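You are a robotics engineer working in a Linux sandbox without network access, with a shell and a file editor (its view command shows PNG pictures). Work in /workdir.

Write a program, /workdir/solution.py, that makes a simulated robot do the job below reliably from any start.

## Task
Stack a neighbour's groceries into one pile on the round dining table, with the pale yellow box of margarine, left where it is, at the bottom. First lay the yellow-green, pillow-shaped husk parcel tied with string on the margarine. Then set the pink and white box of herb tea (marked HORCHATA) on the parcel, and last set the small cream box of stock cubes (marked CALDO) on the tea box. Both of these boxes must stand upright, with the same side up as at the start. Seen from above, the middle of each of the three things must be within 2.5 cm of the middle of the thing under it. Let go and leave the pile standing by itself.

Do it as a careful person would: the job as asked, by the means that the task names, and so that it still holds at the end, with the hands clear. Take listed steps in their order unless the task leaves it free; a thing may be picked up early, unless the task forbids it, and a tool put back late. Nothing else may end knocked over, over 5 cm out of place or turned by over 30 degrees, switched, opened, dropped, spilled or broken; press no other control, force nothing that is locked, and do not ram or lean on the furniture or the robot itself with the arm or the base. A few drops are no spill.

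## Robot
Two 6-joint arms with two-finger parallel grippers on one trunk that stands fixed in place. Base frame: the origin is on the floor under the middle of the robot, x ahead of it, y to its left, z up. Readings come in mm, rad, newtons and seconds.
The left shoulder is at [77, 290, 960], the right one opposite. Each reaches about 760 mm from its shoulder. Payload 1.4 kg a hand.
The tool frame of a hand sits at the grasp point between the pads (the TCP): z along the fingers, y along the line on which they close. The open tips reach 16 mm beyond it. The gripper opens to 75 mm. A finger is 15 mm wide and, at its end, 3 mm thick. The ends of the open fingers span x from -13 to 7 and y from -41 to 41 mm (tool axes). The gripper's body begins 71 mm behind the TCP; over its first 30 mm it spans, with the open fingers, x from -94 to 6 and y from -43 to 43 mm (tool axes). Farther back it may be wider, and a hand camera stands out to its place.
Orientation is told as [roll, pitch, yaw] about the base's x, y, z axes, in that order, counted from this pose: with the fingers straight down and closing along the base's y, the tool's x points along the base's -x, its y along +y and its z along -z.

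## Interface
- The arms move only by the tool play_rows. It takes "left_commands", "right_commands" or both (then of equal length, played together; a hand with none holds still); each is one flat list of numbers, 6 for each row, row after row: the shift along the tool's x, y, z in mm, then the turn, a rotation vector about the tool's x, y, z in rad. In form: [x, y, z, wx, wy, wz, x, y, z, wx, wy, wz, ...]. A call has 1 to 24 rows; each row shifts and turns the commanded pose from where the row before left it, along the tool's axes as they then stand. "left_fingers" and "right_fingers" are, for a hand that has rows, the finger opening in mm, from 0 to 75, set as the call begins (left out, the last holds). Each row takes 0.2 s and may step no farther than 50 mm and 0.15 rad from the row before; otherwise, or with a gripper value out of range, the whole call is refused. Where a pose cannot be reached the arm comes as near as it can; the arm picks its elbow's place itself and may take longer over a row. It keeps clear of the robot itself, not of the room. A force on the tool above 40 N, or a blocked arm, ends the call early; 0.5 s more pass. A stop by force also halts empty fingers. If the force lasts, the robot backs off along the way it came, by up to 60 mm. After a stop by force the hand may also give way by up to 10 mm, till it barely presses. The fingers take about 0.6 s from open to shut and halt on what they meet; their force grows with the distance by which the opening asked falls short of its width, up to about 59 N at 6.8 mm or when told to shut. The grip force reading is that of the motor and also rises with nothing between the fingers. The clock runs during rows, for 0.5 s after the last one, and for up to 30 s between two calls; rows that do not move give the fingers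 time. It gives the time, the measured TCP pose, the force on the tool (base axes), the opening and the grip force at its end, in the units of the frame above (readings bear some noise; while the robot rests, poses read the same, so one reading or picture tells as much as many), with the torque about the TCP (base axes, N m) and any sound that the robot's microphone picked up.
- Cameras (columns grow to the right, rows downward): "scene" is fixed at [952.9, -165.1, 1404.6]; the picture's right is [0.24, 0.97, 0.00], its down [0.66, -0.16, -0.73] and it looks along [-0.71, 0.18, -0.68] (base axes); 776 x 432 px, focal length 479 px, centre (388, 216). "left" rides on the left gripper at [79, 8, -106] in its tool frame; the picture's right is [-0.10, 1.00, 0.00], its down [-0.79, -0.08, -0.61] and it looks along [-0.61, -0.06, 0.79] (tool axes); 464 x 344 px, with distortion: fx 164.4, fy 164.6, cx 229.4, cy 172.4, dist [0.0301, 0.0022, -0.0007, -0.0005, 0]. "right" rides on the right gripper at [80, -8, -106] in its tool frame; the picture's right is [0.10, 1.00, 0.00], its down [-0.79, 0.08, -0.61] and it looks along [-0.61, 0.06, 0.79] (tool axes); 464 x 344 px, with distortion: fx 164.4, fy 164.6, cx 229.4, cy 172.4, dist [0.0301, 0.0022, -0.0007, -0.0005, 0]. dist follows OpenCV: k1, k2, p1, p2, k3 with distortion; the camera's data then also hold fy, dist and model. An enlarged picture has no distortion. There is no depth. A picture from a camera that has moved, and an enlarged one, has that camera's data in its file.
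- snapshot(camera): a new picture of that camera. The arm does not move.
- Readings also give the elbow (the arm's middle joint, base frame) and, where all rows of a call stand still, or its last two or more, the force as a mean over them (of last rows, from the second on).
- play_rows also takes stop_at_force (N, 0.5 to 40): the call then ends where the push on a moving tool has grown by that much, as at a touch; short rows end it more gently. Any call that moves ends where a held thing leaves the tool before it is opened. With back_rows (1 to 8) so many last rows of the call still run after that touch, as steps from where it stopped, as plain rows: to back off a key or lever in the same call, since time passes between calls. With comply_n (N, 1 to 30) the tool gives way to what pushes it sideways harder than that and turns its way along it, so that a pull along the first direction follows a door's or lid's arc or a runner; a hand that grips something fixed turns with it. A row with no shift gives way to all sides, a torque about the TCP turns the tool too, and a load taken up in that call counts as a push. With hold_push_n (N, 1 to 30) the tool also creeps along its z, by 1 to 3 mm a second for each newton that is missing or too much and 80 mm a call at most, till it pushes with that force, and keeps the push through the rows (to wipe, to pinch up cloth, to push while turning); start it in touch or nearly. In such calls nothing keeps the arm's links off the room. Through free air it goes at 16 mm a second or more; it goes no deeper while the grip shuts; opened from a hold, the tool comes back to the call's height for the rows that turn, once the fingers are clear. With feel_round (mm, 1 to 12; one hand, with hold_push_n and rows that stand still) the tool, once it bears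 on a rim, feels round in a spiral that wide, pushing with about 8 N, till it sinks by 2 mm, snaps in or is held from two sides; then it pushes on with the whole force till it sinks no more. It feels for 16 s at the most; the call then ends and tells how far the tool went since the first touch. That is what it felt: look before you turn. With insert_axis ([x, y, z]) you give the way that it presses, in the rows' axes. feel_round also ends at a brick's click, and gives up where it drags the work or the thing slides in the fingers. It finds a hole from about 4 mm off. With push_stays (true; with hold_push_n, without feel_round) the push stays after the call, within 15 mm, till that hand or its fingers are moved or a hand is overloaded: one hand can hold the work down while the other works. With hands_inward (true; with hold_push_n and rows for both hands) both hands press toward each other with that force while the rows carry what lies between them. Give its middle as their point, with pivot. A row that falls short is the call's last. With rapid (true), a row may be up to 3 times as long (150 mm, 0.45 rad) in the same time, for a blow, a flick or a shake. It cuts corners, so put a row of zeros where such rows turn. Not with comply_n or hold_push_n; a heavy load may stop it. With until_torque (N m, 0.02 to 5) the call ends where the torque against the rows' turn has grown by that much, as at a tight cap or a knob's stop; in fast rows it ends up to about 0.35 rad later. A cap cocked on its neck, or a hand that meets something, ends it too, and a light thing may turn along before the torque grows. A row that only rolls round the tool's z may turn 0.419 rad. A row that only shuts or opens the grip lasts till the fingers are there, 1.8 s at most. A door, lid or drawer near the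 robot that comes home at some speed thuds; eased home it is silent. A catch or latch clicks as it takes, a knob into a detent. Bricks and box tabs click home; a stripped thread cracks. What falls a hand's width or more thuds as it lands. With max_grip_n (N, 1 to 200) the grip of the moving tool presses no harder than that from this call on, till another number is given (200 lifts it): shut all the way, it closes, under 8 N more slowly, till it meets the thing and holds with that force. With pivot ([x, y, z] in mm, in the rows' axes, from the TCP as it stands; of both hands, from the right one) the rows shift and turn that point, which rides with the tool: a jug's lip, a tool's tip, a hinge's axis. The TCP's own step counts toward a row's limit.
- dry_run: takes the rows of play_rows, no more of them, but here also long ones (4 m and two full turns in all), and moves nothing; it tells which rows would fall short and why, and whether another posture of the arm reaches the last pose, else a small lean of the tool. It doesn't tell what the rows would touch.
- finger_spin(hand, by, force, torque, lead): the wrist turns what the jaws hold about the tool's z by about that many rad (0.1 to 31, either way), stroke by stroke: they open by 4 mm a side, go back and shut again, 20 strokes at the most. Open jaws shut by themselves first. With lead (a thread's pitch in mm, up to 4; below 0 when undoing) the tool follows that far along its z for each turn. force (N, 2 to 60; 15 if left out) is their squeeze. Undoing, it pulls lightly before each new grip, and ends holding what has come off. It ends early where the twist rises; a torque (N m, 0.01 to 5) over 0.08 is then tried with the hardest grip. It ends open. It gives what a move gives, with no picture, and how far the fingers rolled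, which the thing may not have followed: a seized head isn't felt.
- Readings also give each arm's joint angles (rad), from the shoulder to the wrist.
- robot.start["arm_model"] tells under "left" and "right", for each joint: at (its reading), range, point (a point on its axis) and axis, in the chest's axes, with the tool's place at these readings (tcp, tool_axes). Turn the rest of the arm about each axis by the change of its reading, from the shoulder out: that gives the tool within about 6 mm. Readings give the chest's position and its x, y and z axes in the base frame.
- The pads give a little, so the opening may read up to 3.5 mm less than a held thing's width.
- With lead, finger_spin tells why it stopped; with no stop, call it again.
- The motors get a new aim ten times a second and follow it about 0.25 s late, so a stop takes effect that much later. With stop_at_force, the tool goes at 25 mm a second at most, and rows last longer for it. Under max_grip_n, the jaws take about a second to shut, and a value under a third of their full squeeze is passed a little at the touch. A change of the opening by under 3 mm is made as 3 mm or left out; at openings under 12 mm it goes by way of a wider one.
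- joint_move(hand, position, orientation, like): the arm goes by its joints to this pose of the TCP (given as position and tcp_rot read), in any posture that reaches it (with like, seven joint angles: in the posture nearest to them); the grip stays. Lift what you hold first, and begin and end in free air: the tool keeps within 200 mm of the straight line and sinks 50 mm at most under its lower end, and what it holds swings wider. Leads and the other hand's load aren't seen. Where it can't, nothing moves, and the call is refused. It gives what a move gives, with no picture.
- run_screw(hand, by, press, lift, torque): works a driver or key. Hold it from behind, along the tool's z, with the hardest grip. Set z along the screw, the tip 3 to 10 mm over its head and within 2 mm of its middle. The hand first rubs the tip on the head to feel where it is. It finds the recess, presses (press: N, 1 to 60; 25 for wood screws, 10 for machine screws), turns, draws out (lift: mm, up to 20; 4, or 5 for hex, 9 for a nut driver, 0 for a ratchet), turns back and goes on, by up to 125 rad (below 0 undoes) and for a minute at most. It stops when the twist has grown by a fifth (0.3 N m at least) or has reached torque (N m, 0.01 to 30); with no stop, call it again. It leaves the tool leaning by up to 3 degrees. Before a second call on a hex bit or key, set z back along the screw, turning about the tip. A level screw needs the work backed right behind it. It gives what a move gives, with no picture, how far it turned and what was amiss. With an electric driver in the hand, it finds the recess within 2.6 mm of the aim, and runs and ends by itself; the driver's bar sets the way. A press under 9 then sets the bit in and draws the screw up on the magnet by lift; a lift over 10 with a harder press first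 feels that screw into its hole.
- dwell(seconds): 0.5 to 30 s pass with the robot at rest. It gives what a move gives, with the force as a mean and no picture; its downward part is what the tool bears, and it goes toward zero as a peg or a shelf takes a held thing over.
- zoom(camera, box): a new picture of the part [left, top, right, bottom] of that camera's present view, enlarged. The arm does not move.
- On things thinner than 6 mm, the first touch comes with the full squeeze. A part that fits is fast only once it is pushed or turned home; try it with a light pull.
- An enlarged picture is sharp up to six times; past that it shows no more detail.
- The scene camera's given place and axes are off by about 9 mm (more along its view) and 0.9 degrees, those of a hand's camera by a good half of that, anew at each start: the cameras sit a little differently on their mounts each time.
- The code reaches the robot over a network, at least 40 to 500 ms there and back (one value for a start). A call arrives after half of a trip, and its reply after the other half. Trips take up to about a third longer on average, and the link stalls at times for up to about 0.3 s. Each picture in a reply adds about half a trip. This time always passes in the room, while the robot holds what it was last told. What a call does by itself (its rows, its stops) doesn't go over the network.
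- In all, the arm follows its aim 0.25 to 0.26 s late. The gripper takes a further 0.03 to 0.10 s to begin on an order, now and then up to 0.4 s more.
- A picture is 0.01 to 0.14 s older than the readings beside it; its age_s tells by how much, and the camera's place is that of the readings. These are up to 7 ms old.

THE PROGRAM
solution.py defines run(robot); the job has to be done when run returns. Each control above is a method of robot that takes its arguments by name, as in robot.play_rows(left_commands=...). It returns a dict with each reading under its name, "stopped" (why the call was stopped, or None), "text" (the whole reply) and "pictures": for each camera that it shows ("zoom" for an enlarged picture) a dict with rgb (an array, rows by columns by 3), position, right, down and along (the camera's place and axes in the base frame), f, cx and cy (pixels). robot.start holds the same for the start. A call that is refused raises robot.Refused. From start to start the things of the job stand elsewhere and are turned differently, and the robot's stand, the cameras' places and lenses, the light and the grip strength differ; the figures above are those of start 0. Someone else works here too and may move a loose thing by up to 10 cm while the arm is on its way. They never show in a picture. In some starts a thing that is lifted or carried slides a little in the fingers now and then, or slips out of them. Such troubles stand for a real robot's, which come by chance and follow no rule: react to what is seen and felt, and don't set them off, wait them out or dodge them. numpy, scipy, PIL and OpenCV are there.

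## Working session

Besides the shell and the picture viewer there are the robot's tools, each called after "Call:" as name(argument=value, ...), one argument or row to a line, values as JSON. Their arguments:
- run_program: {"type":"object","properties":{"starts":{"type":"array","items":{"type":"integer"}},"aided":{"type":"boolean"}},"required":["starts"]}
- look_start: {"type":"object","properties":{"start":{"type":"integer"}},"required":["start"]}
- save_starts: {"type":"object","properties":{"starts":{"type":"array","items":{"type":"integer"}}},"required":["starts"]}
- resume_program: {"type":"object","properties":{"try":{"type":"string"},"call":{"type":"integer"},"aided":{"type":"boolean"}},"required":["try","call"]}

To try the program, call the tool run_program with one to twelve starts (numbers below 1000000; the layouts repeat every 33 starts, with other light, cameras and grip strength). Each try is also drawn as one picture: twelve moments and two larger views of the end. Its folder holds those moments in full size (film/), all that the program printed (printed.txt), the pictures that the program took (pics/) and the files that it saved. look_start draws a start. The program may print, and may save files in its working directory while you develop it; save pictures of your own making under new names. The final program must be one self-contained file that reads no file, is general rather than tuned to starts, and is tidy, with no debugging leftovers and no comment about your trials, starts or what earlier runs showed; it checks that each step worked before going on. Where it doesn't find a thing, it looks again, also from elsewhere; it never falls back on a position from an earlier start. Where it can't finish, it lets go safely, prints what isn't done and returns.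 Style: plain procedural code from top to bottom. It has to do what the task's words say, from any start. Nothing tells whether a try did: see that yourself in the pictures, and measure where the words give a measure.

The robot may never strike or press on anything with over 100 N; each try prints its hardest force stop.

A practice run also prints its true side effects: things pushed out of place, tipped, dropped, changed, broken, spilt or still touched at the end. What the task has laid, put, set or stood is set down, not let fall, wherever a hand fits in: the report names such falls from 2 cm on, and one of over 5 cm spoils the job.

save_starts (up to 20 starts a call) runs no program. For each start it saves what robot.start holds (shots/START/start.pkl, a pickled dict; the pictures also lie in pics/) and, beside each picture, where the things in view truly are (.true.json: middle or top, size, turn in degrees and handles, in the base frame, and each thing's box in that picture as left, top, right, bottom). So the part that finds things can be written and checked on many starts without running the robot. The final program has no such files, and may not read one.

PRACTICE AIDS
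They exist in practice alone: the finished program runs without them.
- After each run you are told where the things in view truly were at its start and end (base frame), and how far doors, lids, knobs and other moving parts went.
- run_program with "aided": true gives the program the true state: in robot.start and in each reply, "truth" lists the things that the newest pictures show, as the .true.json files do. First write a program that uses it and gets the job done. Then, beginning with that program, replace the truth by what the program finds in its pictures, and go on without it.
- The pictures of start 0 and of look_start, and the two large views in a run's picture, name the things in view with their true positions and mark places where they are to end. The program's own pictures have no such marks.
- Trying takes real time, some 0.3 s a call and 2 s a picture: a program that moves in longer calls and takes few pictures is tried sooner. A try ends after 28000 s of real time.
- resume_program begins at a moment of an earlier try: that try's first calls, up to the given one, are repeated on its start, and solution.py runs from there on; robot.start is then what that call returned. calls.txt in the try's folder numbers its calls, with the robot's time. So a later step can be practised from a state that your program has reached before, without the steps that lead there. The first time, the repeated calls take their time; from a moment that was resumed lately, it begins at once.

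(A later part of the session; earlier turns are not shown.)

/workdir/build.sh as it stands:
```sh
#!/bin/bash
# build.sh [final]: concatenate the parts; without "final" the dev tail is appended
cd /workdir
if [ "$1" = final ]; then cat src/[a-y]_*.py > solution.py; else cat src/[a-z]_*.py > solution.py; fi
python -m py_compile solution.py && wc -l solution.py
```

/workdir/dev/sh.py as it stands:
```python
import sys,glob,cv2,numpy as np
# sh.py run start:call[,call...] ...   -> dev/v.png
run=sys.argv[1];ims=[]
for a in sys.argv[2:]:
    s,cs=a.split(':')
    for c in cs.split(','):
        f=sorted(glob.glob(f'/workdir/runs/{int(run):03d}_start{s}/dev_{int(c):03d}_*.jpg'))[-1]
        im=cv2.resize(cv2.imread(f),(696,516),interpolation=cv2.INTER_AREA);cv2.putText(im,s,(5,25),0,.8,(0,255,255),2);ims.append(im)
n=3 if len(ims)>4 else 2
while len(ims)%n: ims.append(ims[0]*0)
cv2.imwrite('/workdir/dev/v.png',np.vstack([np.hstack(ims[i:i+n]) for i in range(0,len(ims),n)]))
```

View /workdir/dev/v.png

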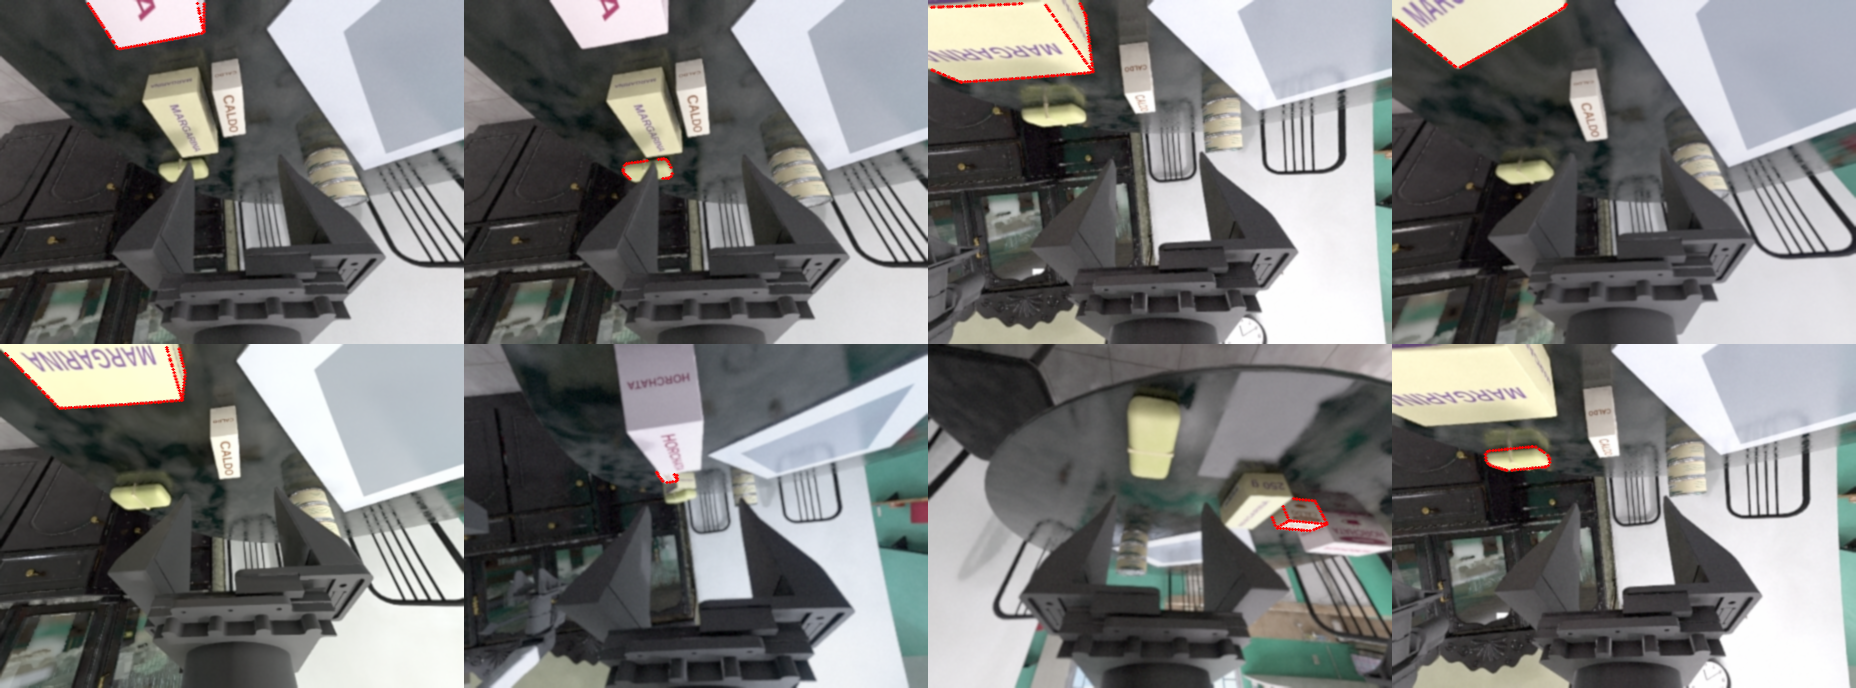

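```bash
cd /workdir/dev && export OMP_NUM_THREADS=1 && timeout 500 python t_plan.py 0 22 25 27 4 21 2>&1 | tail; cd .. && ./build.sh
```

```text
 0 n10 | cub[477. 222.] l c15.8 t25 [0. 5.] o39| par r c0.1 t30 [0. 2.] o75          | tea l c0.1 t30 [0. 5.] o75          | cub l c0.3 t35 [ 0. -3.] o58        26s
22 n10 | cub[419. 250.] l c0.2 t25 [ 0. -3.] o58| par r c0.0 t25 [0. 2.] o75          | tea l c0.2 t15 [0. 5.] o75          | cub l c0.2 t25 [ 0. -3.] o58        26s
25 n10 | cub[438. -49.] l c0.2 t20 [ 0. -3.] o58| par r c26.5 t50 [-30.   2.] o75     | tea l c1.4 t50 [0. 5.] o75          | cub r c0.9 t40 [ 0. -3.] o58        40s
27 n3 | cub[ 364. -447.] r c0.2 t25 [ 0. -3.] o58| par r c22.2 t0 [0. 2.] o64          | tea r c0.1 t25 [0. 5.] o75          | cub r c0.2 t25 [ 0. -3.] o58        35s
 4 n10 | par r c0.4 t40 [0. 2.] o75          | tea l c0.2 t30 [0. 5.] o75          | cub l c0.3 t30 [ 0. -3.] o58        10s
21 n10 | par r c0.2 t35 [0. 2.] o75          | tea l c1.4 t50 [0. 5.] o75          | cub l c5.9 t50 [-10.  -3.] o58      9s
1515 solution.py
```

```bash
cd /workdir && ls runs | tail -5 && wc -l solution.py && grep -n "_FORCE" solution.py
```

```text
012_start62
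012_start65
013_start47
014_start47
015_start47
1515 solution.py
36:GRIP_FORCE = {"parcel": 5.0, "tea": 9.0, "cubes": 9.0}
1252:    set_fingers(job, arm, 0, max_grip_n=GRIP_FORCE[name])
1418:_rng=np.random.default_rng(_S);_FORCE=True
1419:_D={'name':_rng.choice(['cubes']*5+['tea']*5+['parcel']*2),'at':_rng.uniform(90,380)} if _FORCE else {}
```

Call:
run_program(
  starts=[54,55,57,37,62,33,43,46,48,49,51,52],
  aided=true,
)

```text
start 54: the program ran to its end; ended at 385 s after 169 calls; force stops 0; side effects: none; picture: runs/016_start54/film.png
truly, at the start (base frame, mm): humita in its husk middle [630.0, -241.0, 774.0], turned -45.0 degrees; box of margarine middle [585.0, -82.0, 782.0], turned 14.0 degrees; box of herb tea middle [375.0, 149.0, 795.0], turned -45.0 degrees; box of stock cubes middle [508.0, 77.0, 785.0], turned -45.0 degrees
truly, at the end (base frame, mm): humita in its husk middle [582.0, -82.0, 819.0], turned -76.0 degrees; box of margarine middle [585.0, -83.0, 782.0], turned 14.0 degrees; box of herb tea middle [578.0, -84.0, 868.0], turned -36.0 degrees; box of stock cubes middle [577.0, -85.0, 928.0], turned -166.0 degrees
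The pile stands.

start 55: the program ran to its end; ended at 581 s after 253 calls; force stops 0; side effects: none; picture: runs/016_start55/film.png
truly, at the start (base frame, mm): humita in its husk middle [482.0, -218.0, 774.0], turned -45.0 degrees; box of margarine middle [378.0, 59.0, 782.0], turned 61.0 degrees; box of herb tea middle [269.0, 244.0, 795.0], turned -45.0 degrees; box of stock cubes middle [499.0, 16.0, 785.0], turned -45.0 degrees
truly, at the end (base frame, mm): humita in its husk middle [377.0, 58.0, 819.0], turned -29.0 degrees; box of margarine middle [378.0, 59.0, 782.0], turned 61.0 degrees; box of herb tea middle [379.0, 57.0, 868.0], turned -119.0 degrees; box of stock cubes middle [378.0, 57.0, 928.0], turned -119.0 degrees
the parcel slipped out of the fingers
the fingers did not get round the cubes
The pile stands.

start 57: the program ran to its end; ended at 657 s after 313 calls; force stops 0; side effects: none; picture: runs/016_start57/film.png
truly, at the start (base frame, mm): humita in its husk middle [581.0, -219.0, 774.0], turned -45.0 degrees; box of margarine middle [485.0, -18.0, 782.0], turned 161.0 degrees; box of herb tea middle [259.0, 241.0, 795.0], turned -45.0 degrees; box of stock cubes middle [370.0, 166.0, 785.0], turned -45.0 degrees; hardboard table mat middle [715.0, 251.0, 762.0], turned -7.0 degrees
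truly, at the end (base frame, mm): humita in its husk middle [484.0, -17.0, 819.0], turned -109.0 degrees; box of margarine middle [485.0, -18.0, 782.0], turned 161.0 degrees; box of herb tea middle [491.0, -15.0, 868.0], turned 80.0 degrees; box of stock cubes middle [493.0, -10.0, 928.0], turned 100.0 degrees
the cubes slipped out of the fingers
the cubes slipped out of the fingers
the cubes slipped out of the fingers
the cubes slipped out of the fingers
The pile stands.

start 37: the program ran to its end; ended at 507 s after 241 calls; force stops 0; side effects: none; picture: runs/016_start37/film.png
truly, at the start (base frame, mm): humita in its husk middle [620.0, -56.0, 774.0], turned -45.0 degrees; box of margarine middle [497.0, 32.0, 782.0], turned 48.0 degrees; box of herb tea middle [300.0, 195.0, 795.0], turned -45.0 degrees; box of stock cubes middle [421.0, 178.0, 785.0], turned -45.0 degrees
truly, at the end (base frame, mm): humita in its husk middle [497.0, 33.0, 819.0], turned -41.0 degrees; box of margarine middle [497.0, 32.0, 782.0], turned 48.0 degrees; box of herb tea middle [498.0, 30.0, 868.0], turned 18.0 degrees; box of stock cubes middle [498.0, 33.0, 928.0], turned -161.0 degrees
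the cubes slipped out of the fingers
The pile stands.

start 62: the program ran to its end; ended at 388 s after 157 calls; force stops 0; side effects: horchata tipped; horchata was dropped, not set down; picture: runs/016_start62/film.png
truly, at the start (base frame, mm): humita in its husk middle [494.0, -61.0, 774.0], turned -45.0 degrees; box of margarine middle [339.0, 94.0, 782.0], turned 29.0 degrees; box of herb tea middle [235.0, 218.0, 795.0], turned -45.0 degrees; box of stock cubes middle [464.0, 45.0, 785.0], turned -45.0 degrees; hardboard table mat middle [680.0, 286.0, 762.0], turned -7.0 degrees
truly, at the end (base frame, mm): humita in its husk middle [340.0, 93.0, 819.0], turned -61.0 degrees; box of margarine middle [338.0, 94.0, 782.0], turned 29.0 degrees; box of herb tea middle [386.0, 39.0, 822.0], turned 19.0 degrees; box of stock cubes middle [366.0, -35.0, 785.0], turned -140.0 degrees
the cubes slipped out of the fingers
the hand's camera does not find the parcel where expected
the right arm was stopped: stopped in row 8 (right hand): the held thing left the tool; the commanded pose is now the measured one
the parcel slipped out of the fingers
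the tea slipped out of the fingers
there is no safe way to move the tea
there is no safe way to move the tea
there is no safe way to move the tea
there is no safe way to move the tea
Not done: setting the tea on the parcel.
Not done: setting the cubes on the tea.

start 33: the program ran to its end; ended at 657 s after 271 calls; force stops 0; side effects: none; picture: runs/016_start33/film.png
truly, at the start (base frame, mm): humita in its husk middle [576.0, -172.0, 774.0], turned -45.0 degrees; box of margarine middle [516.0, -21.0, 782.0], turned -45.0 degrees; box of herb tea middle [412.0, 117.0, 795.0], turned -45.0 degrees; box of stock cubes middle [545.0, 38.0, 785.0], turned -45.0 degrees
truly, at the end (base frame, mm): humita in its husk middle [514.0, -19.0, 819.0], turned -95.0 degrees; box of margarine middle [516.0, -21.0, 782.0], turned -45.0 degrees; box of herb tea middle [516.0, -25.0, 868.0], turned -15.0 degrees; box of stock cubes middle [516.0, -25.0, 928.0], turned -26.0 degrees
the hand's camera does not find the cubes where expected
the cubes slipped out of the fingers
the parcel slipped out of the fingers
the cubes slipped out of the fingers
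The pile stands.

start 43: the program ran to its end; ended at 408 s after 202 calls; force stops 0; side effects: none; picture: runs/016_start43/film.png
truly, at the start (base frame, mm): humita in its husk middle [493.0, -153.0, 774.0], turned -45.0 degrees; box of margarine middle [443.0, 9.0, 782.0], turned -175.0 degrees; box of herb tea middle [247.0, 178.0, 795.0], turned -45.0 degrees; box of stock cubes middle [344.0, 175.0, 785.0], turned -45.0 degrees; hardboard table mat middle [679.0, 287.0, 762.0], turned -7.0 degrees; tin of tuna middle [729.0, 58.0, 855.0], turned -53.0 degrees; tin of tuna middle [729.0, 58.0, 817.0], turned -26.0 degrees
truly, at the end (base frame, mm): humita in its husk middle [443.0, 10.0, 819.0], turned -85.0 degrees; box of margarine middle [443.0, 9.0, 782.0], turned -175.0 degrees; box of herb tea middle [442.0, 10.0, 868.0], turned -174.0 degrees; box of stock cubes middle [443.0, 8.0, 928.0], turned 5.0 degrees
the parcel slipped out of the fingers
the hand's camera does not find the parcel where expected
the tea slipped out of the fingers
The pile stands.

start 46: the program ran to its end; ended at 350 s after 159 calls; force stops 0; side effects: none; picture: runs/016_start46/film.png
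truly, at the start (base frame, mm): humita in its husk middle [566.0, -192.0, 774.0], turned -45.0 degrees; box of margarine middle [542.0, -46.0, 782.0], turned 145.0 degrees; box of herb tea middle [262.0, 168.0, 795.0], turned -45.0 degrees; box of stock cubes middle [420.0, 58.0, 785.0], turned -45.0 degrees
truly, at the end (base frame, mm): humita in its husk middle [542.0, -44.0, 819.0], turned -96.0 degrees; box of margarine middle [542.0, -46.0, 782.0], turned 145.0 degrees; box of herb tea middle [541.0, -43.0, 868.0], turned 174.0 degrees; box of stock cubes middle [539.0, -44.0, 928.0], turned -16.0 degrees
the tea slipped out of the fingers
The pile stands.

start 48: the program ran to its end; ended at 348 s after 164 calls; force stops 0; side effects: none; picture: runs/016_start48/film.png
truly, at the start (base frame, mm): humita in its husk middle [544.0, -152.0, 774.0], turned -45.0 degrees; box of margarine middle [399.0, -32.0, 782.0], turned -49.0 degrees; box of herb tea middle [262.0, 129.0, 795.0], turned -45.0 degrees; box of stock cubes middle [433.0, 51.0, 785.0], turned -45.0 degrees; hardboard table mat middle [679.0, 216.0, 762.0], turned -7.0 degrees
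truly, at the end (base frame, mm): humita in its husk middle [399.0, -30.0, 819.0], turned -139.0 degrees; box of margarine middle [399.0, -32.0, 782.0], turned -49.0 degrees; box of herb tea middle [400.0, -28.0, 868.0], turned 152.0 degrees; box of stock cubes middle [400.0, -28.0, 928.0], turned -29.0 degrees
The pile stands.

start 49: the program ran to its end; ended at 648 s after 257 calls; force stops 0; side effects: none; picture: runs/016_start49/film.png
truly, at the start (base frame, mm): humita in its husk middle [537.0, -215.0, 774.0], turned -45.0 degrees; box of margarine middle [462.0, -13.0, 782.0], turned -103.0 degrees; box of herb tea middle [285.0, 189.0, 795.0], turned -45.0 degrees; box of stock cubes middle [366.0, 116.0, 785.0], turned -45.0 degrees; hardboard table mat middle [715.0, 251.0, 762.0], turned -7.0 degrees
truly, at the end (base frame, mm): humita in its husk middle [475.0, -13.0, 819.0], turned -11.0 degrees; box of margarine middle [473.0, -14.0, 782.0], turned -101.0 degrees; box of herb tea middle [473.0, -10.0, 868.0], turned -81.0 degrees; box of stock cubes middle [473.0, -8.0, 928.0], turned 109.0 degrees
the cubes slipped out of the fingers
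the fingers did not get round the cubes
The pile stands.

start 51: the program ran to its end; ended at 318 s after 144 calls; force stops 0; side effects: none; picture: runs/016_start51/film.png
truly, at the start (base frame, mm): humita in its husk middle [490.0, -174.0, 774.0], turned -45.0 degrees; box of margarine middle [499.0, -12.0, 782.0], turned -54.0 degrees; box of herb tea middle [292.0, 138.0, 795.0], turned -45.0 degrees; box of stock cubes middle [326.0, 202.0, 785.0], turned -45.0 degrees
truly, at the end (base frame, mm): humita in its husk middle [501.0, -11.0, 819.0], turned -104.0 degrees; box of margarine middle [499.0, -12.0, 782.0], turned -54.0 degrees; box of herb tea middle [499.0, -10.0, 868.0], turned -13.0 degrees; box of stock cubes middle [496.0, -9.0, 928.0], turned -13.0 degrees
the cubes slipped out of the fingers
The pile stands.

start 52: the program ran to its end; ended at 535 s after 235 calls; force stops 0; side effects: none; picture: runs/016_start52/film.png
truly, at the start (base frame, mm): humita in its husk middle [496.0, -108.0, 774.0], turned -45.0 degrees; box of margarine middle [470.0, 19.0, 782.0], turned 48.0 degrees; box of herb tea middle [284.0, 199.0, 795.0], turned -45.0 degrees; box of stock cubes middle [397.0, 108.0, 785.0], turned -45.0 degrees; hardboard table mat middle [680.0, 286.0, 762.0], turned -7.0 degrees
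truly, at the end (base frame, mm): humita in its husk middle [471.0, 17.0, 819.0], turned -43.0 degrees; box of margarine middle [470.0, 19.0, 782.0], turned 48.0 degrees; box of herb tea middle [470.0, 14.0, 868.0], turned 7.0 degrees; box of stock cubes middle [470.0, 13.0, 928.0], turned 7.0 degrees
the parcel slipped out of the fingers
The pile stands.
```

```bash
cd /workdir; grep -v "follow\|route\|truth" runs/016_start62/dev.txt | cut -c1-230 | tail -60
```

```text
[85] spots [446. -92.] [371. 253.] [371. 313.] [311. 328.] [371. 373.] [266. 373.] [326. 418.] [386. 433.] [266. 433.] [341. 478.] 0.2s
[85] === PICK parcel left to margarine cost7.5 tilt0 w55 [-2.  0.  8.] 75.0 yaw28
[87] FIX l 14 chg [ 2.8 -1.   1.2] [-0.5  0.5 -0.3] shift [ 2.  13.1 -0.6] [ 1.4  0.4 -1.8] m0.91 t0.82 c0.93 p0.74 2.1s
[88]    rows left {'left_fingers': 75.0} w 74.9 F 0.0 
[91] FIX l 4 chg [-1.4 -0.1  0.7] [ 0.1 -0.1 -0.1] shift [ 0.6 13.1  0.1] [ 1.5  0.3 -1.8] m0.89 t0.82 c0.95 p0.69 0.3s
[96] FIX l 2 chg [-1.1 -1.1  0.4] [ 0.  -0.1 -0.1] shift [-0.5 12.   0.5] [ 1.5  0.2 -1.9] m0.89 t0.79 c0.94 p0.71 0.3s
[98]    rows left {'left_fingers': 0.0, 'max_grip_n': 5.0} w 54.0 F 5.8 
[99]    rows left {} w 54.0 F 6.0 
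[102] LOAD parcel chg [-0.8 -0.3  0.8  0.1  0.6 -0. ] 0.75 at [349.8  84.9 847.7] foot832.8 tilt0.0
[102] picked parcel left to margarine cost7.5 tilt0 w55 [-2.  0.  8.] 75.0 yaw28
[102] === SET parcel margarine
[102] landing cost 0.0 yaw 28
[106] LOAD parcel chg [ 0.  -0.1  6.8  0.  -3.5 -0.1] 0.63 at [379.6  24.3 859.1] foot841.8 tilt3.6
[106] FIX l 14 chg [ 0.9  1.5 -0.7] [-0.  -0.4  0.1] shift [ 0.3 13.5 -0.2] [ 1.5 -0.2 -1.8] m0.88 t0.85 c0.93 1.5s
[106] landing cost 0.0 yaw 28
[108] LOAD parcel chg [-0.5 -0.1  0.2  0.   1.3 -0.2] 0.70 at [337.2 102.8 847.2] foot831.9 tilt0.7
[108] FIX l 4 chg [-0.2 -1.3 -0.5] [-0.1  0.4 -0.2] shift [ 0.1 12.1 -0.7] [ 1.4  0.2 -2. ] m0.91 t0.84 c0.94 0.2s
[110] LOAD parcel chg [-0.1  0.   0.   0.   0.1 -0.2] 0.75 at [337.8 102.1 837.9] foot823.4 tilt0.0
[110] FIX l 2 chg [-0.3  0.2  0.4] [0.  0.1 0. ] shift [-0.1 12.3 -0.3] [ 1.4  0.3 -2. ] m0.90 t0.85 c0.94 0.2s
[113] LOAD parcel chg [-0.2  0.   0.1  0.   0.  -0.1] 0.76 at [338.6 103.5 827.6] foot812.9 tilt0.0
[113] FIX l 2 chg [0.2 0.4 0.4] [0.  0.1 0.1] shift [ 0.1 12.7  0.1] [ 1.5  0.4 -1.9] m0.90 t0.83 c0.95 0.2s
[118]    rows left {'left_fingers': 75.0} w 74.9 F 0.0 
[120] FIX l 4 chg [ 1.  -0.6 -0.8] [-0.2  0.1 -0.2] shift [ 1.  12.  -0.7] [ 1.3  0.5 -2.1] m0.91 t0.82 c0.94 p0.75 0.3s
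[120] things m[337.1 103.5 782.5]28~1.5 t[235.5 228.8 795. ]134~1.5/2.50 c[364.  -24.8 785. ]40~1.5/3.71 p[339.5 102.9 819. ]28~2.5
[122] SCENE m[337.4 103.7 782.5]28~1.5 t[235.2 228.8 795. ]135~1.5/2.80 c[364.1 -25.4 785. ]39~1.5/4.49 p[338.6 102.6 819. ]28~1.5 0.7s
[123] spots [446. -92.] [371. 268.] [326. 313.] [386. 343.] [281. 358.] [341. 388.] [281. 418.] [386. 433.] [326. 463.] [266. 478.] 0.1s
[123] === PICK tea left to parcel cost0.4 tilt10 w60 [ 3.  -0.  10.6] 75.0 yaw-152
[125] FIX l 14 chg [-0.7  1.5 -0.2] [-0.  -0.7  0.2] shift [ 0.4 13.5 -0.9] [ 1.3 -0.2 -1.8] m0.70 t0.95 c0.78 p0.61 1.0s
[128] FIX l 4 chg [0.5 1.  1.5] [0.1 0.1 0.1] shift [ 0.8 14.6  0.6] [ 1.3 -0.1 -1.7] m0.72 t0.93 p0.49 0.4s
[133] FIX l 2 chg [-0.1  0.1  0.8] [ 0.  -0.1 -0. ] shift [ 0.7 14.6  1.4] [ 1.4 -0.2 -1.7] t0.93 0.2s
[136]    rows left {'left_fingers': 0.0, 'max_grip_n': 9.0} w 58.1 F 9.1 
[137]    rows left {} w 58.1 F 9.2 
[139] LOAD tea chg [ 0.2 -0.3  2.8 -0.   0.5 -0.2] 0.92 at [233.4 229.5 818.8] foot782.4 tilt0.0
[139] picked tea left to parcel cost0.4 tilt10 w60 [ 3.  -0.  10.6] 75.0 yaw-152
[139] === SET tea parcel
[139] landing cost 0.0 yaw -152
[141] FORCED DROP at [374.8, 12.6, 927.4]
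[143] PRINT the tea slipped out of the fingers
[144]    rows left {} w 0.0 F 30.3 
[145]    rows left {'left_fingers': 75.0} w 74.9 F 0.0 
[146]    extra {'left hand out of reach, approached as far as the arm can': 'row 8 (row 8: joint 4 at its end (1 is at the shoulder); short by 8.0 mm and 0.0 rad)'}
[148] SCENE m[336.  104.3 782.5]27~1.5 c[363.1 -25.3 785. ]39~1.5/5.20 p[337.2 103.7 819. ]28~1.5 1.0s
[149] search tea 2.1s
[149] search tea 2.6s
[149] search tea 2.6s
[149] search tea 0.84 [385.  48. 822.]Y-L33 0.77 [392.  35. 828.]Y+L48 7.4s
[150] SCENE m[336.  104.3 782.5]27~1.5 c[363.  -25.2 785. ]39~1.5/5.89 p[337.1 103.9 819. ]28~1.5 t[383.9  48.2 822.5]-162Y-L32~1.5/0.72 0.8s
[151] spots [446. -92.] [356. 253.] [296. 283.] [236. 268.] [371. 313.] [311. 343.] [251. 328.] [371. 373.] [266. 388.] [326. 418.] 0.2s
[151] PRINT there is no safe way to move the tea
[152] SCENE m[336.  104.3 782.5]27~1.5 c[362.8 -25.2 785. ]39~1.5/6.67 p[337.  103.9 819. ]28~1.5 t[383.8  48.2 822.5]-162Y-L32~1.5/1.47 0.7s
[153] spots [446. -92.] [356. 253.] [296. 283.] [236. 268.] [371. 313.] [311. 343.] [251. 328.] [371. 373.] [266. 388.] [326. 418.] 0.2s
[153] PRINT there is no safe way to move the tea
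[154] SCENE m[336.  104.3 782.5]27~1.5 c[362.7 -25.3 785. ]39~1.5/7.46 p[336.9 104.  819. ]28~1.5 t[383.8  48.1 822.6]-162Y-L32~1.5/2.23 0.6s
[155] spots [446. -92.] [356. 253.] [296. 283.] [236. 268.] [371. 313.] [311. 343.] [251. 328.] [371. 373.] [266. 388.] [326. 418.] 0.2s
[155] PRINT there is no safe way to move the tea
[156] SCENE m[336.  104.3 782.5]27~1.5 c[362.6 -25.3 785. ]39~1.5/8.25 p[336.8 104.  819. ]28~1.5 t[383.7  48.  822.6]-162Y-L32~1.5/2.97 0.7s
[157] spots [446. -92.] [356. 253.] [296. 283.] [236. 268.] [371. 313.] [311. 343.] [251. 328.] [371. 373.] [266. 388.] [326. 418.] 0.1s
[157] PRINT there is no safe way to move the tea
[157] PRINT Not done: setting the tea on the parcel.
[157] PRINT Not done: setting the cubes on the tea.
```

View /workdir/runs/016_start62/film.png

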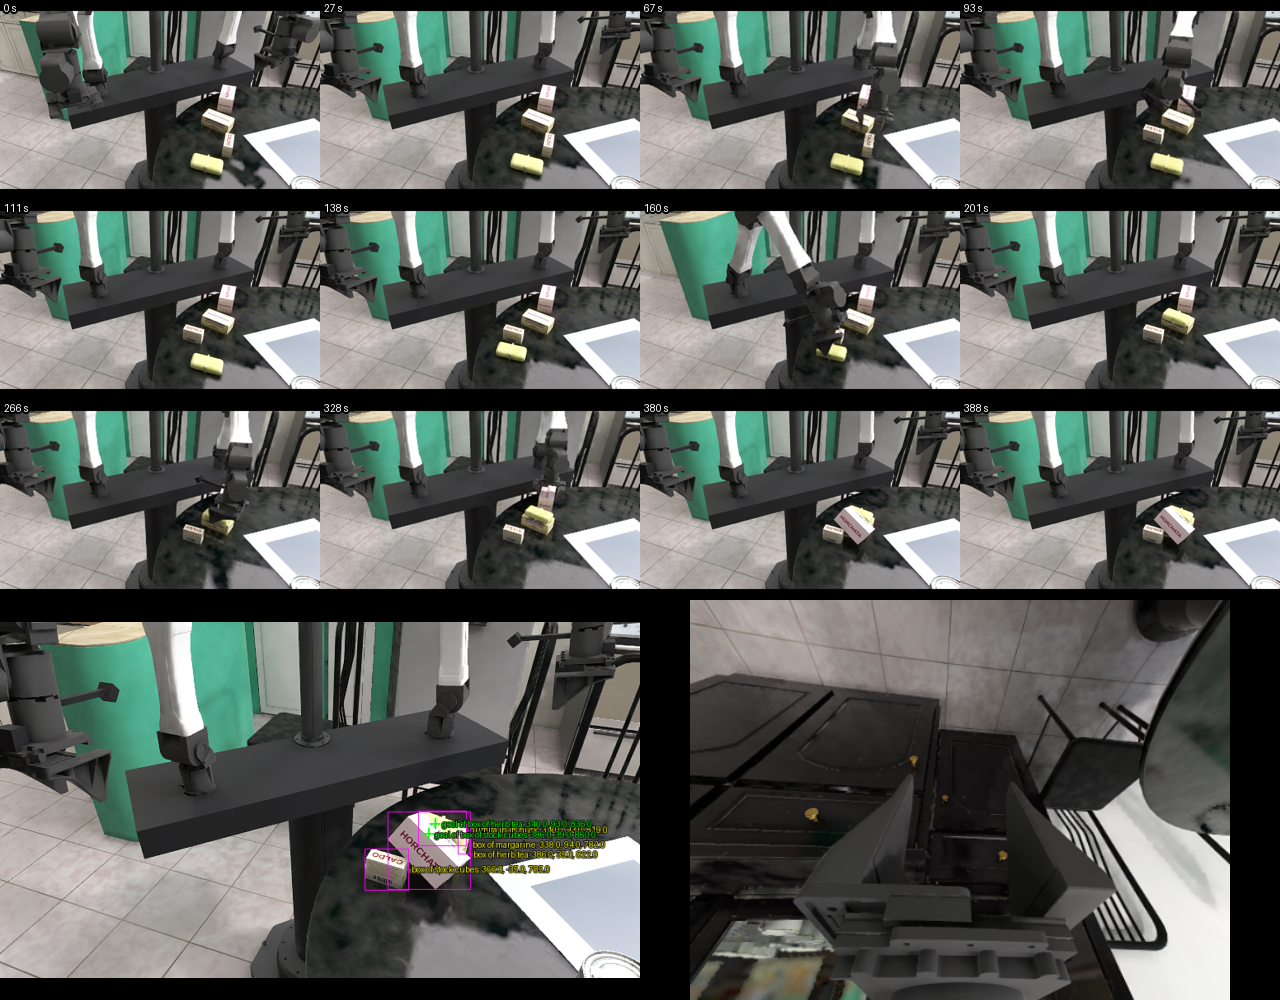

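```bash
cd /workdir && for s in 55 49; do echo "#### $s"; n=$(grep -n "did not get round" runs/016_start$s/dev.txt | head -1 | cut -d: -f1); sed -n "$((n-34)),$((n+6))p" runs/016_start$s/dev.txt | cut -c1-210; done
```

```text
#### 55
[69] follow r d [-24.5 -32.7  85.7] err [-2.2  1.4 -8.1] [-0.8  0.9 -0.3] z956.3 F [1.0, 2.6, -1.3] w74.7 m108
[69] route n26 room 129..129..161 margin 52 top 1000 endlift 0 0.5s
[70] follow r d [-137.7 -444.6   43.7] err [ 1.5  0.1 -0.3] [ 0.5 -0.9  0.9] z999.7 F [-0.8, 3.9, -1.6] w74.7 m53
[71]    truth p[457.0, -107.0]z760.0y-40.0t0 m[378.0, 59.0]z760.0y61.0t0 t[269.0, 244.0]z760.0y-45.0t0 c[411.0, -85.0]z760.0y-120.0t0
[71] SCENE m[384.   69.8 782.5]61~1.5 t[275.9 255.8 795. ]135~1.5/1.79 c[417.6 -75.9 785. ]60~1.5/2.47 0.8s
[72]    truth p[457.0, -107.0]z760.0y-40.0t0 m[378.0, 59.0]z760.0y61.0t0 t[269.0, 244.0]z760.0y-45.0t0 c[411.0, -85.0]z760.0y-120.0t0
[72] search parcel 0.85 [463. -98. 774.] -0.36 [387.  58. 819.] 3.9s
[72] search parcel 0.84 [ 465. -100.  780.] 0.83 [ 466. -102.  787.]L14 8.9s
[73]    truth p[457.0, -107.0]z760.0y-40.0t0 m[378.0, 59.0]z760.0y61.0t0 t[269.0, 244.0]z760.0y-45.0t0 c[411.0, -85.0]z760.0y-120.0t0
[73] SCENE m[384.   69.6 782.5]61~1.5 t[275.9 255.7 795. ]135~1.5/2.19 c[417.6 -76.  785. ]60~1.5/2.90 p[463.2 -98.1 774. ]50~1.5 0.9s
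[74]    truth p[457.0, -107.0]z760.0y-40.0t0 m[378.0, 59.0]z760.0y61.0t0 t[269.0, 244.0]z760.0y-45.0t0 c[411.0, -85.0]z760.0y-120.0t0
[74] spots [508.  48.] [553.   3.] [598. -42.] [613.  18.] [ 598. -102.] [418. 273.] [658. -27.] [658. -87.] [373. 333.] [703.  18.] 0.1s
[74] === PICK cubes left to [508.  48. 785.] cost20.8 tilt35 w30 [15.6 -0.  16.8] 39.0 yaw80
[74] route n26 room 163..75..81 margin 9 top 996 endlift 0 0.6s
[76] follow l d [ 188.9 -496.5  -90.5] err [2.  2.3 3.3] [ 0.2 -0.3  0.4] z909.2 F [-10.0, 5.5, -2.5] w54.6 m8
[77]    truth p[457.0, -107.0]z760.0y-40.0t0 m[378.0, 59.0]z760.0y61.0t0 t[269.0, 244.0]z760.0y-45.0t0 c[411.0, -85.0]z760.0y-120.0t0
[77] FIX l 14 chg [ 0.6 -0.5 -1.1] [-0.1  0.2  0.3] shift [ 5.4 11.6 -5.6] [ 3.8 -2.1 -1.3] m0.98 c0.85 p0.88 1.4s
[78]    rows left {'left_fingers': 39.0} w 39.5 F 0.1 
[78] route n5 room 80..41..41 margin 9 top 906 endlift 0 0.0s
[79] follow l d [  2.2   6.  -43.5] err [-3.7 -1.8 -7.9] [0.8 0.8 0.1] z854.7 F [6.9, -4.4, 0.4] w39.5 m23
[80] follow l d [3.7 1.8 7.9] err [-0.6  0.3 -2.6] [ 0.2  0.4 -0.2] z860.0 F [-2.5, 1.3, -1.6] w39.5 m21
[81] follow l d [ -8.1 -15.1 -22. ] err [4.9 2.1 4.4] [-0.8 -0.9 -0.4] z842.4 F [4.6, -2.0, -0.1] w39.5 m29
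[82] follow l d [-4.9 -2.1 -4.4] err [-1.4 -1.1  0.7] [-0.3 -0.   0.1] z838.7 F [5.0, -2.6, 0.5] w39.5 m31
[83]    truth p[457.0, -107.0]z760.0y-40.0t0 m[378.0, 59.0]z760.0y61.0t0 t[269.0, 244.0]z760.0y-45.0t0 c[411.0, -85.0]z760.0y-120.0t0
[83] FIX l 4 chg [ 0.7  0.6 -1.1] [ 0.2 -0.1 -0.1] shift [ 6.1 12.1 -6.6] [ 4.  -2.2 -1.4] m0.95 c0.73 p0.88 0.3s
[84] follow l d [-1.6 -0.3 -3.7] err [-0.3  2.1 -0.5] [-0.1 -0.   0. ] z833.4 F [6.3, -2.8, 0.6] w39.5 m32
[85] follow l d [ -4.1  -9.5 -11.7] err [ 0.3 -1.5  9.7] [-0.6 -0.4 -0.1] z831.4 F [-1.2, 1.9, 0.8] w39.5 m33
[86] follow l d [ -4.4  -5.6 -21.4] err [ 4.7  1.2 15.9] [-0.8 -0.6  0.6] z825.9 F [-2.1, 2.9, 5.5] w39.5 m34
[87] follow l d [ -6.8  -4.6 -21.6] err [ 7.3  3.  19.9] [-0.9 -0.7  1.3] z824.2 F [1.9, 4.6, 10.1] w39.7 m36
[88]    truth p[457.0, -107.0]z760.0y-40.0t0 m[378.0, 59.0]z760.0y61.0t0 t[269.0, 244.0]z760.0y-45.0t0 c[411.0, -86.0]z760.0y-120.0t0
[88] FIX l 2 chg [1.1 0.9 2.5] [ 0.1 -0.2  0.1] shift [ 7.2 13.  -4.2] [ 4.  -2.3 -1.3] m0.93 c0.80 p0.90 0.4s
[89] follow l d [-10.3  -3.8 -24.6] err [ 8.9  3.9 23. ] [-1.2 -1.   1.3] z824.7 F [3.8, 5.7, 18.0] w39.7 m37
[90] follow l d [ -8.9  -3.9 -23. ] err [ 8.2  2.5 21.6] [-1.  -0.9  0.9] z823.3 F [-0.2, 11.8, 24.2] w39.7 m35
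[91] follow l d [ -8.2  -2.5 -21.6] err [ 6.1  2.4 17.2] [-0.7 -0.4  0.9] z818.9 F [4.0, 11.6, 29.6] w39.7 m35
[91] PRINT the fingers did not get round the cubes
[92]    rows left {} w 39.7 F 1.6 
[93]    rows left {'left_fingers': 39.0} w 39.7 F 1.6 
[94] follow l d [26.5 48.3 77.4] err [-31.9 -19.  -92.5] [ 3.7  3.6 -4.8] z803.8 F [-6.8, 3.1, 0.9] w39.5 m26
[94] route n25 room -9..-9..165 margin 26 top 1002 endlift 0 0.4s
[95] follow l d [38.8 44.8 20.1] err [ -5.3   3.6 -14.5] [ 1.4  1.3 -0.6] z809.4 F [3.4, -2.5, -0.3] w39.5 m33
[96] follow l d [ 5.3 -3.6 14.5] err [2.3 1.1 0.1] [ 0.5 -0.2  0.5] z824.0 F [1.6, -0.4, -1.7] w39.5 m32
#### 49
[110] search cubes -0.01 [454. -53. 938.]X- 3.1s
[110] search cubes 0.52 [394.   7. 804.]L43 3.0s
[111]    truth p[466.0, -13.0]z805.0y-13.0t0 m[464.0, -13.0]z760.0y-103.0t0 t[465.0, -9.0]z833.0y-83.0t0 c[411.0, 17.0]z760.0y-107.0t90
[111] search cubes 2.7s
[111] search cubes 0.77 [397.   8. 775.]Y+ 0.16 [449. -27. 918.]Y+ 2.6s
[111] search cubes 0.17 [454. -51. 938.]X- 2.6s
[111] search cubes 0.66 [400.  -9. 805.]X+L41 0.56 [391.  -6. 805.]X+L40 4.7s
[112]    truth p[466.0, -13.0]z805.0y-13.0t0 m[464.0, -13.0]z760.0y-103.0t0 t[465.0, -9.0]z833.0y-83.0t0 c[411.0, 17.0]z760.0y-107.0t90
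[112] SCENE m[450.3 -22.4 782.5]77~1.5 p[452.3 -21.7 819. ]77~1.5 t[451.2 -17.9 868. ]97~1.5/3.48 c[397.   8. 775.]73Y+~1.5/0.00 0.9s
[113]    truth p[466.0, -13.0]z805.0y-13.0t0 m[464.0, -13.0]z760.0y-103.0t0 t[465.0, -9.0]z833.0y-83.0t0 c[411.0, 17.0]z760.0y-107.0t90
[113] spots [290.  37.] [305.  97.] [320. 157.] [260. 142.] [ 470. -173.] [560. -68.] [575.   7.] [ 530. -143.] [335. 217.] [275. 202.] 0.2s
[113] === PICK cubes right to [ 470. -173.  775.]Y+ cost34.8 tilt-40 w70 [ 0.   5.9 -9.8] 75.0 yaw170
[113] route n29 room 163..33..33 margin 33 top 1002 endlift 0 0.5s
[115] follow r d [ 111.8  499.7 -119.7] err [-1.3  0.9 -0.8] [ 0.5  0.5 -0.2] z881.1 F [0.6, 1.4, 1.5] w74.8 m46
[116]    truth p[466.0, -13.0]z805.0y-13.0t0 m[464.0, -13.0]z760.0y-103.0t0 t[465.0, -9.0]z833.0y-83.0t0 c[411.0, 17.0]z760.0y-107.0t90
[116] FIX r 14 chg [ 4.8 -2.6 -1.5] [ 1.2 -1.5  0.3] shift [-11.9 -15.7  -3.5] [-0.4 -0.6 -0.8] m0.70 p0.59 t0.92 c0.91 1.5s
[116] route n4 room 29..29..44 margin 46 top 880 endlift 0 0.0s
[117] follow r d [-7.3  2.4 -8.1] err [ 2.3 -2.   0.8] [-0.1 -0.3  0.2] z872.3 F [0.0, -2.7, 1.4] w74.8 m47
[118] follow r d [ -9.6   4.3 -31.4] err [0.2 1.4 3.7] [ 0.3 -0.3 -0.3] z844.6 F [0.8, 0.0, 2.3] w74.8 m54
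[119] follow r d [ 18.2  -7.1 -26.6] err [-0.4  0.6  1.4] [-0.  -0.2 -0. ] z819.4 F [-0.6, -0.7, 1.9] w74.8 m45
[120]    truth p[466.0, -13.0]z805.0y-13.0t0 m[464.0, -13.0]z760.0y-103.0t0 t[465.0, -9.0]z833.0y-83.0t0 c[411.0, 17.0]z760.0y-107.0t90
[120] FIX r 4 chg [-0.2  0.6 -0.4] [-0.7 -0.1 -0.3] shift [-12.2 -15.1  -3.9] [-1.1 -0.7 -1.1] m0.88 p0.61 t0.85 c0.93 0.3s
[121] follow r d [ 3.9 -2.9 -5.2] err [ 0.2 -1.4 -3.6] [-0.2 -0.2  0. ] z810.5 F [0.0, 0.9, 1.0] w74.8 m41
[122] follow r d [-0.2  1.4  3.6] err [-0.7 -1.9 -3.7] [-0.4 -0.1  0.2] z810.4 F [-0.1, 0.8, -0.2] w74.8 m41
[123] follow r d [0.7 1.9 3.7] err [-0.7 -2.8 -3.6] [-0.7  0.4  0.1] z810.5 F [-1.3, -0.8, -1.2] w74.8 m41
[124] follow r d [0.7 2.8 3.6] err [-0.6  1.4 -0.3] [-0.2  0.4  0.1] z813.8 F [0.8, 3.1, -2.4] w74.8 m42
[125] follow r d [ 10.9  -4.6 -12.5] err [ 1.5  4.  10.4] [ 1.4 -0.6 -0.3] z811.7 F [-0.4, 0.7, 1.4] w74.8 m38
[126] follow r d [  8.7  -7.2 -23.2] err [ 1.4  3.5 16.1] [-0.6 -2.4  0.6] z804.6 F [-3.8, -2.0, 6.3] w74.8 m30
[127] follow r d [  2.9  -4.9 -21.5] err [ 2.1  4.4 18.6] [-1.1 -3.8  0.1] z801.7 F [-6.4, -0.7, 11.8] w74.8 m30
[128]    truth p[467.0, -13.0]z805.0y-13.0t0 m[465.0, -13.0]z760.0y-102.0t0 t[465.0, -9.0]z833.0y-82.0t0 c[415.0, 16.0]z760.0y-102.0t90
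[128] FIX r 2 chg [-0.7 -0.8  1.5] [-0.1  0.  -0. ] shift [-12.8 -15.9  -2.4] [-1.1 -0.6 -1.1] m0.85 p0.58 t0.87 c0.61 0.2s
[129] follow r d [  0.8  -5.2 -22.7] err [ 9.4  3.3 21.7] [-0.4 -4.4 -0.2] z802.6 F [-6.3, 0.4, 16.5] w74.8 m27
[130] follow r d [ -9.4  -3.3 -21.7] err [ 9.   3.6 20.4] [-0.4 -4.2 -0. ] z801.3 F [-4.8, -1.4, 20.2] w74.8 m26
[131] follow r d [ -9.   -3.6 -20.4] err [ 8.6  4.3 19.2] [-0.4 -4.1  0.1] z800.1 F [-4.2, -1.8, 24.2] w74.8 m26
[131] PRINT the fingers did not get round the cubes
[132]    rows right {} w 74.8 F 0.2 
[133]    rows right {'right_fingers': 75.0} w 74.8 F 0.3 
[134] follow r d [-63.4  18.6  68.1] err [  0.8 -21.7 -62.8] [ 1.8 13.8 -0.3] z805.5 F [3.3, 3.8, 2.2] w74.8 m46
[134] route n30 room 23..23..161 margin 33 top 1004 endlift 0 0.6s
[135] follow r d [ -1.4 -10.9  28.1] err [-15.7  -0.7 -22. ] [ 0.5  5.6 -0.1] z811.6 F [0.9, 3.7, -2.1] w74.8 m51
[136] follow r d [15.7  0.7 22. ] err [-2.9 -3.7 -3. ] [-0.3  0.8 -0.3] z830.6 F [0.6, 2.2, -1.4] w74.8 m51
```

```bash
cd /workdir && for s in 57 33 43 54 48; do echo "#### $s"; grep "PICK\|PRINT\|FORCED\|=== SET\|LOAD.*\(chg \[ *-\?[0-9]*\.[0-9]* *-\?[0-9]*\.[0-9]* *-\?[0-9][0-9]\)" runs/016_start$s/dev.txt | cut -c1-150; done
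```

```text
#### 57
[6] === PICK parcel right to margarine cost0.0 tilt25 w55 [-4.3  0.   6.6] 75.0 yaw-20
[25] === SET parcel margarine
[43] === PICK tea left to parcel cost4.6 tilt-25 w60 [-0.7  0.  11.3] 75.0 yaw-99
[59] === SET tea parcel
[85] === PICK cubes left to tea cost0.5 tilt35 w30 [ 5.1 -0.   0.8] 58.0 yaw110
[103] === SET cubes tea
[104] FORCED DROP at [390.7, -11.9, 977.0]
[106] PRINT the cubes slipped out of the fingers
[121] === PICK cubes left to [417. 251. 795.]X+ cost5.3 tilt-45 w50 [26.7  2.8  0. ] 75.0 yaw0
[139] === SET cubes [417. 251. 795.]X+
[141] PRINT the cubes slipped out of the fingers
[149] === PICK cubes left to [402. 266. 795.]X+ cost0.4 tilt-50 w50 [5.4 3.3 0. ] 75.0 yaw0
[167] === SET cubes [402. 266. 795.]X+
[169] PRINT the cubes slipped out of the fingers
[177] === PICK cubes left to [282. 281. 785.] cost28.1 tilt-45 w70 [-0.   2.8  5.7] 75.0 yaw0
[196] === SET cubes [282. 281. 785.]
[218] === PICK cubes left to [417. 251. 785.] cost1.2 tilt0 w30 [-2.  0.  3.] 58.0 yaw0
[234] === SET cubes [417. 251. 785.]
[251] === PICK cubes left to tea cost0.5 tilt35 w30 [-5.1  0.   0.8] 58.0 yaw-70
[268] LOAD cubes chg [13.5 -0.  13.2 -0.  -1.7  0. ] 0.68 at [413.2 249.8 795.8] foot769.9 tilt0.0
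[268] === SET cubes tea
[269] PRINT the cubes slipped out of the fingers
[277] === PICK cubes left to tea cost0.5 tilt35 w30 [-5.1  0.   0.8] 58.0 yaw-70
[294] === SET cubes tea
[313] PRINT The pile stands.
#### 33
[6] === PICK cubes left to [454. 212. 785.] cost15.8 tilt25 w30 [ 4.3 -0.   9.6] 39.0 yaw70
[15] PRINT the hand's camera does not find the cubes where expected
[23] === PICK cubes left to [454. 212. 785.] cost17.2 tilt40 w30 [-15.6  -0.   16.3] 44.0 yaw80
[43] === SET cubes [454. 212. 785.]
[44] PRINT the cubes slipped out of the fingers
[52] === PICK cubes left to [454. 212. 785.] cost2.7 tilt40 w30 [ 5.4 -0.   8.3] 44.0 yaw90
[73] === SET cubes [454. 212. 785.]
[93] === PICK parcel right to margarine cost0.1 tilt30 w55 [-4.7  0.   6.2] 75.0 yaw-34
[109] === SET parcel margarine
[112] FORCED DROP at [516.5, -8.6, 887.3]
[114] PRINT the parcel slipped out of the fingers
[123] === PICK parcel right to margarine cost11.4 tilt20 w55 [ 3.9 -0.   7. ] 75.0 yaw165
[141] === SET parcel margarine
[159] === PICK tea left to parcel cost0.2 tilt30 w60 [ 4.7 -0.   9.2] 75.0 yaw156
[178] === SET tea parcel
[201] === PICK cubes left to tea cost0.3 tilt35 w30 [ 5.1 -0.   0.8] 58.0 yaw155
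[222] === SET cubes tea
[223] PRINT the cubes slipped out of the fingers
[231] === PICK cubes left to tea cost0.5 tilt40 w30 [ 5.4 -0.   0.3] 58.0 yaw165
[250] === SET cubes tea
[271] PRINT The pile stands.
#### 43
[6] === PICK parcel right to margarine cost0.0 tilt25 w55 [-4.3  0.   6.6] 75.0 yaw5
[24] === SET parcel margarine
[25] PRINT the parcel slipped out of the fingers
[33] === PICK parcel right to margarine cost0.0 tilt25 w55 [-4.3  0.   6.6] 75.0 yaw5
[39] PRINT the hand's camera does not find the parcel where expected
[47] === PICK parcel right to margarine cost0.0 tilt25 w55 [-4.3  0.   6.6] 75.0 yaw5
[65] === SET parcel margarine
[86] === PICK tea right to parcel cost0.1 tilt25 w60 [-4.3  0.   9.6] 75.0 yaw5
[106] === SET tea parcel
[108] FORCED DROP at [269.1, 94.8, 874.3]
[110] PRINT the tea slipped out of the fingers
[119] === PICK tea right to parcel cost0.1 tilt25 w60 [-4.3  0.   9.6] 75.0 yaw5
[139] === SET tea parcel
[159] === PICK cubes left to tea cost0.2 tilt25 w30 [ 4.3 -0.   1.6] 58.0 yaw-175
[179] === SET cubes tea
[202] PRINT The pile stands.
#### 54
[17] === PICK parcel right to margarine cost0.0 tilt30 w55 [-4.7  0.   6.2] 75.0 yaw14
[33] === SET parcel margarine
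[50] === PICK cubes left to [446. -30. 785.] cost0.2 tilt20 w30 [ 3.9 -0.   2. ] 58.0 yaw70
[70] === SET cubes [446. -30. 785.]
[92] === PICK tea left to parcel cost1.3 tilt50 w60 [ 5.9 -0.   7.3] 75.0 yaw154
[109] === SET tea parcel
[131] === PICK cubes right to tea cost0.5 tilt35 w30 [-5.1  0.   0.8] 58.0 yaw3
[146] FORCED DROP at [441.8, -5.0, 806.7]
[150] LOAD cubes chg [ 8.2  0.3 13.7  0.1 -0.3  0.2] 0.65 at [444.3 -34.2 793.4] foot767.7 tilt2.9
[150] === SET cubes tea
[169] PRINT The pile stands.
#### 48
[6] === PICK cubes left to [377. 192. 785.] cost0.6 tilt35 w30 [ 5.1 -0.   0.8] 50.0 yaw80
[24] === SET cubes [377. 192. 785.]
[43] === PICK parcel right to margarine cost0.0 tilt25 w55 [-4.3  0.   6.6] 75.0 yaw-49
[60] === SET parcel margarine
[78] === PICK tea right to parcel cost0.1 tilt25 w60 [-4.3  0.   9.6] 75.0 yaw-28
[98] === SET tea parcel
[119] === PICK cubes left to tea cost0.2 tilt25 w30 [ 4.3 -0.   1.6] 58.0 yaw152
[139] FORCED DROP at [377.2, 194.6, 807.6]
[143] LOAD cubes chg [ 7.1 -0.  20.3  0.  -1.2 -0.2] 0.65 at [378.5 192.7 788.7] foot762.7 tilt0.0
[143] === SET cubes tea
[164] PRINT The pile stands.
```

```bash
cd /workdir && python dev/sh.py 16 55:83,88 49:120,128
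```

```text
(no output)
```

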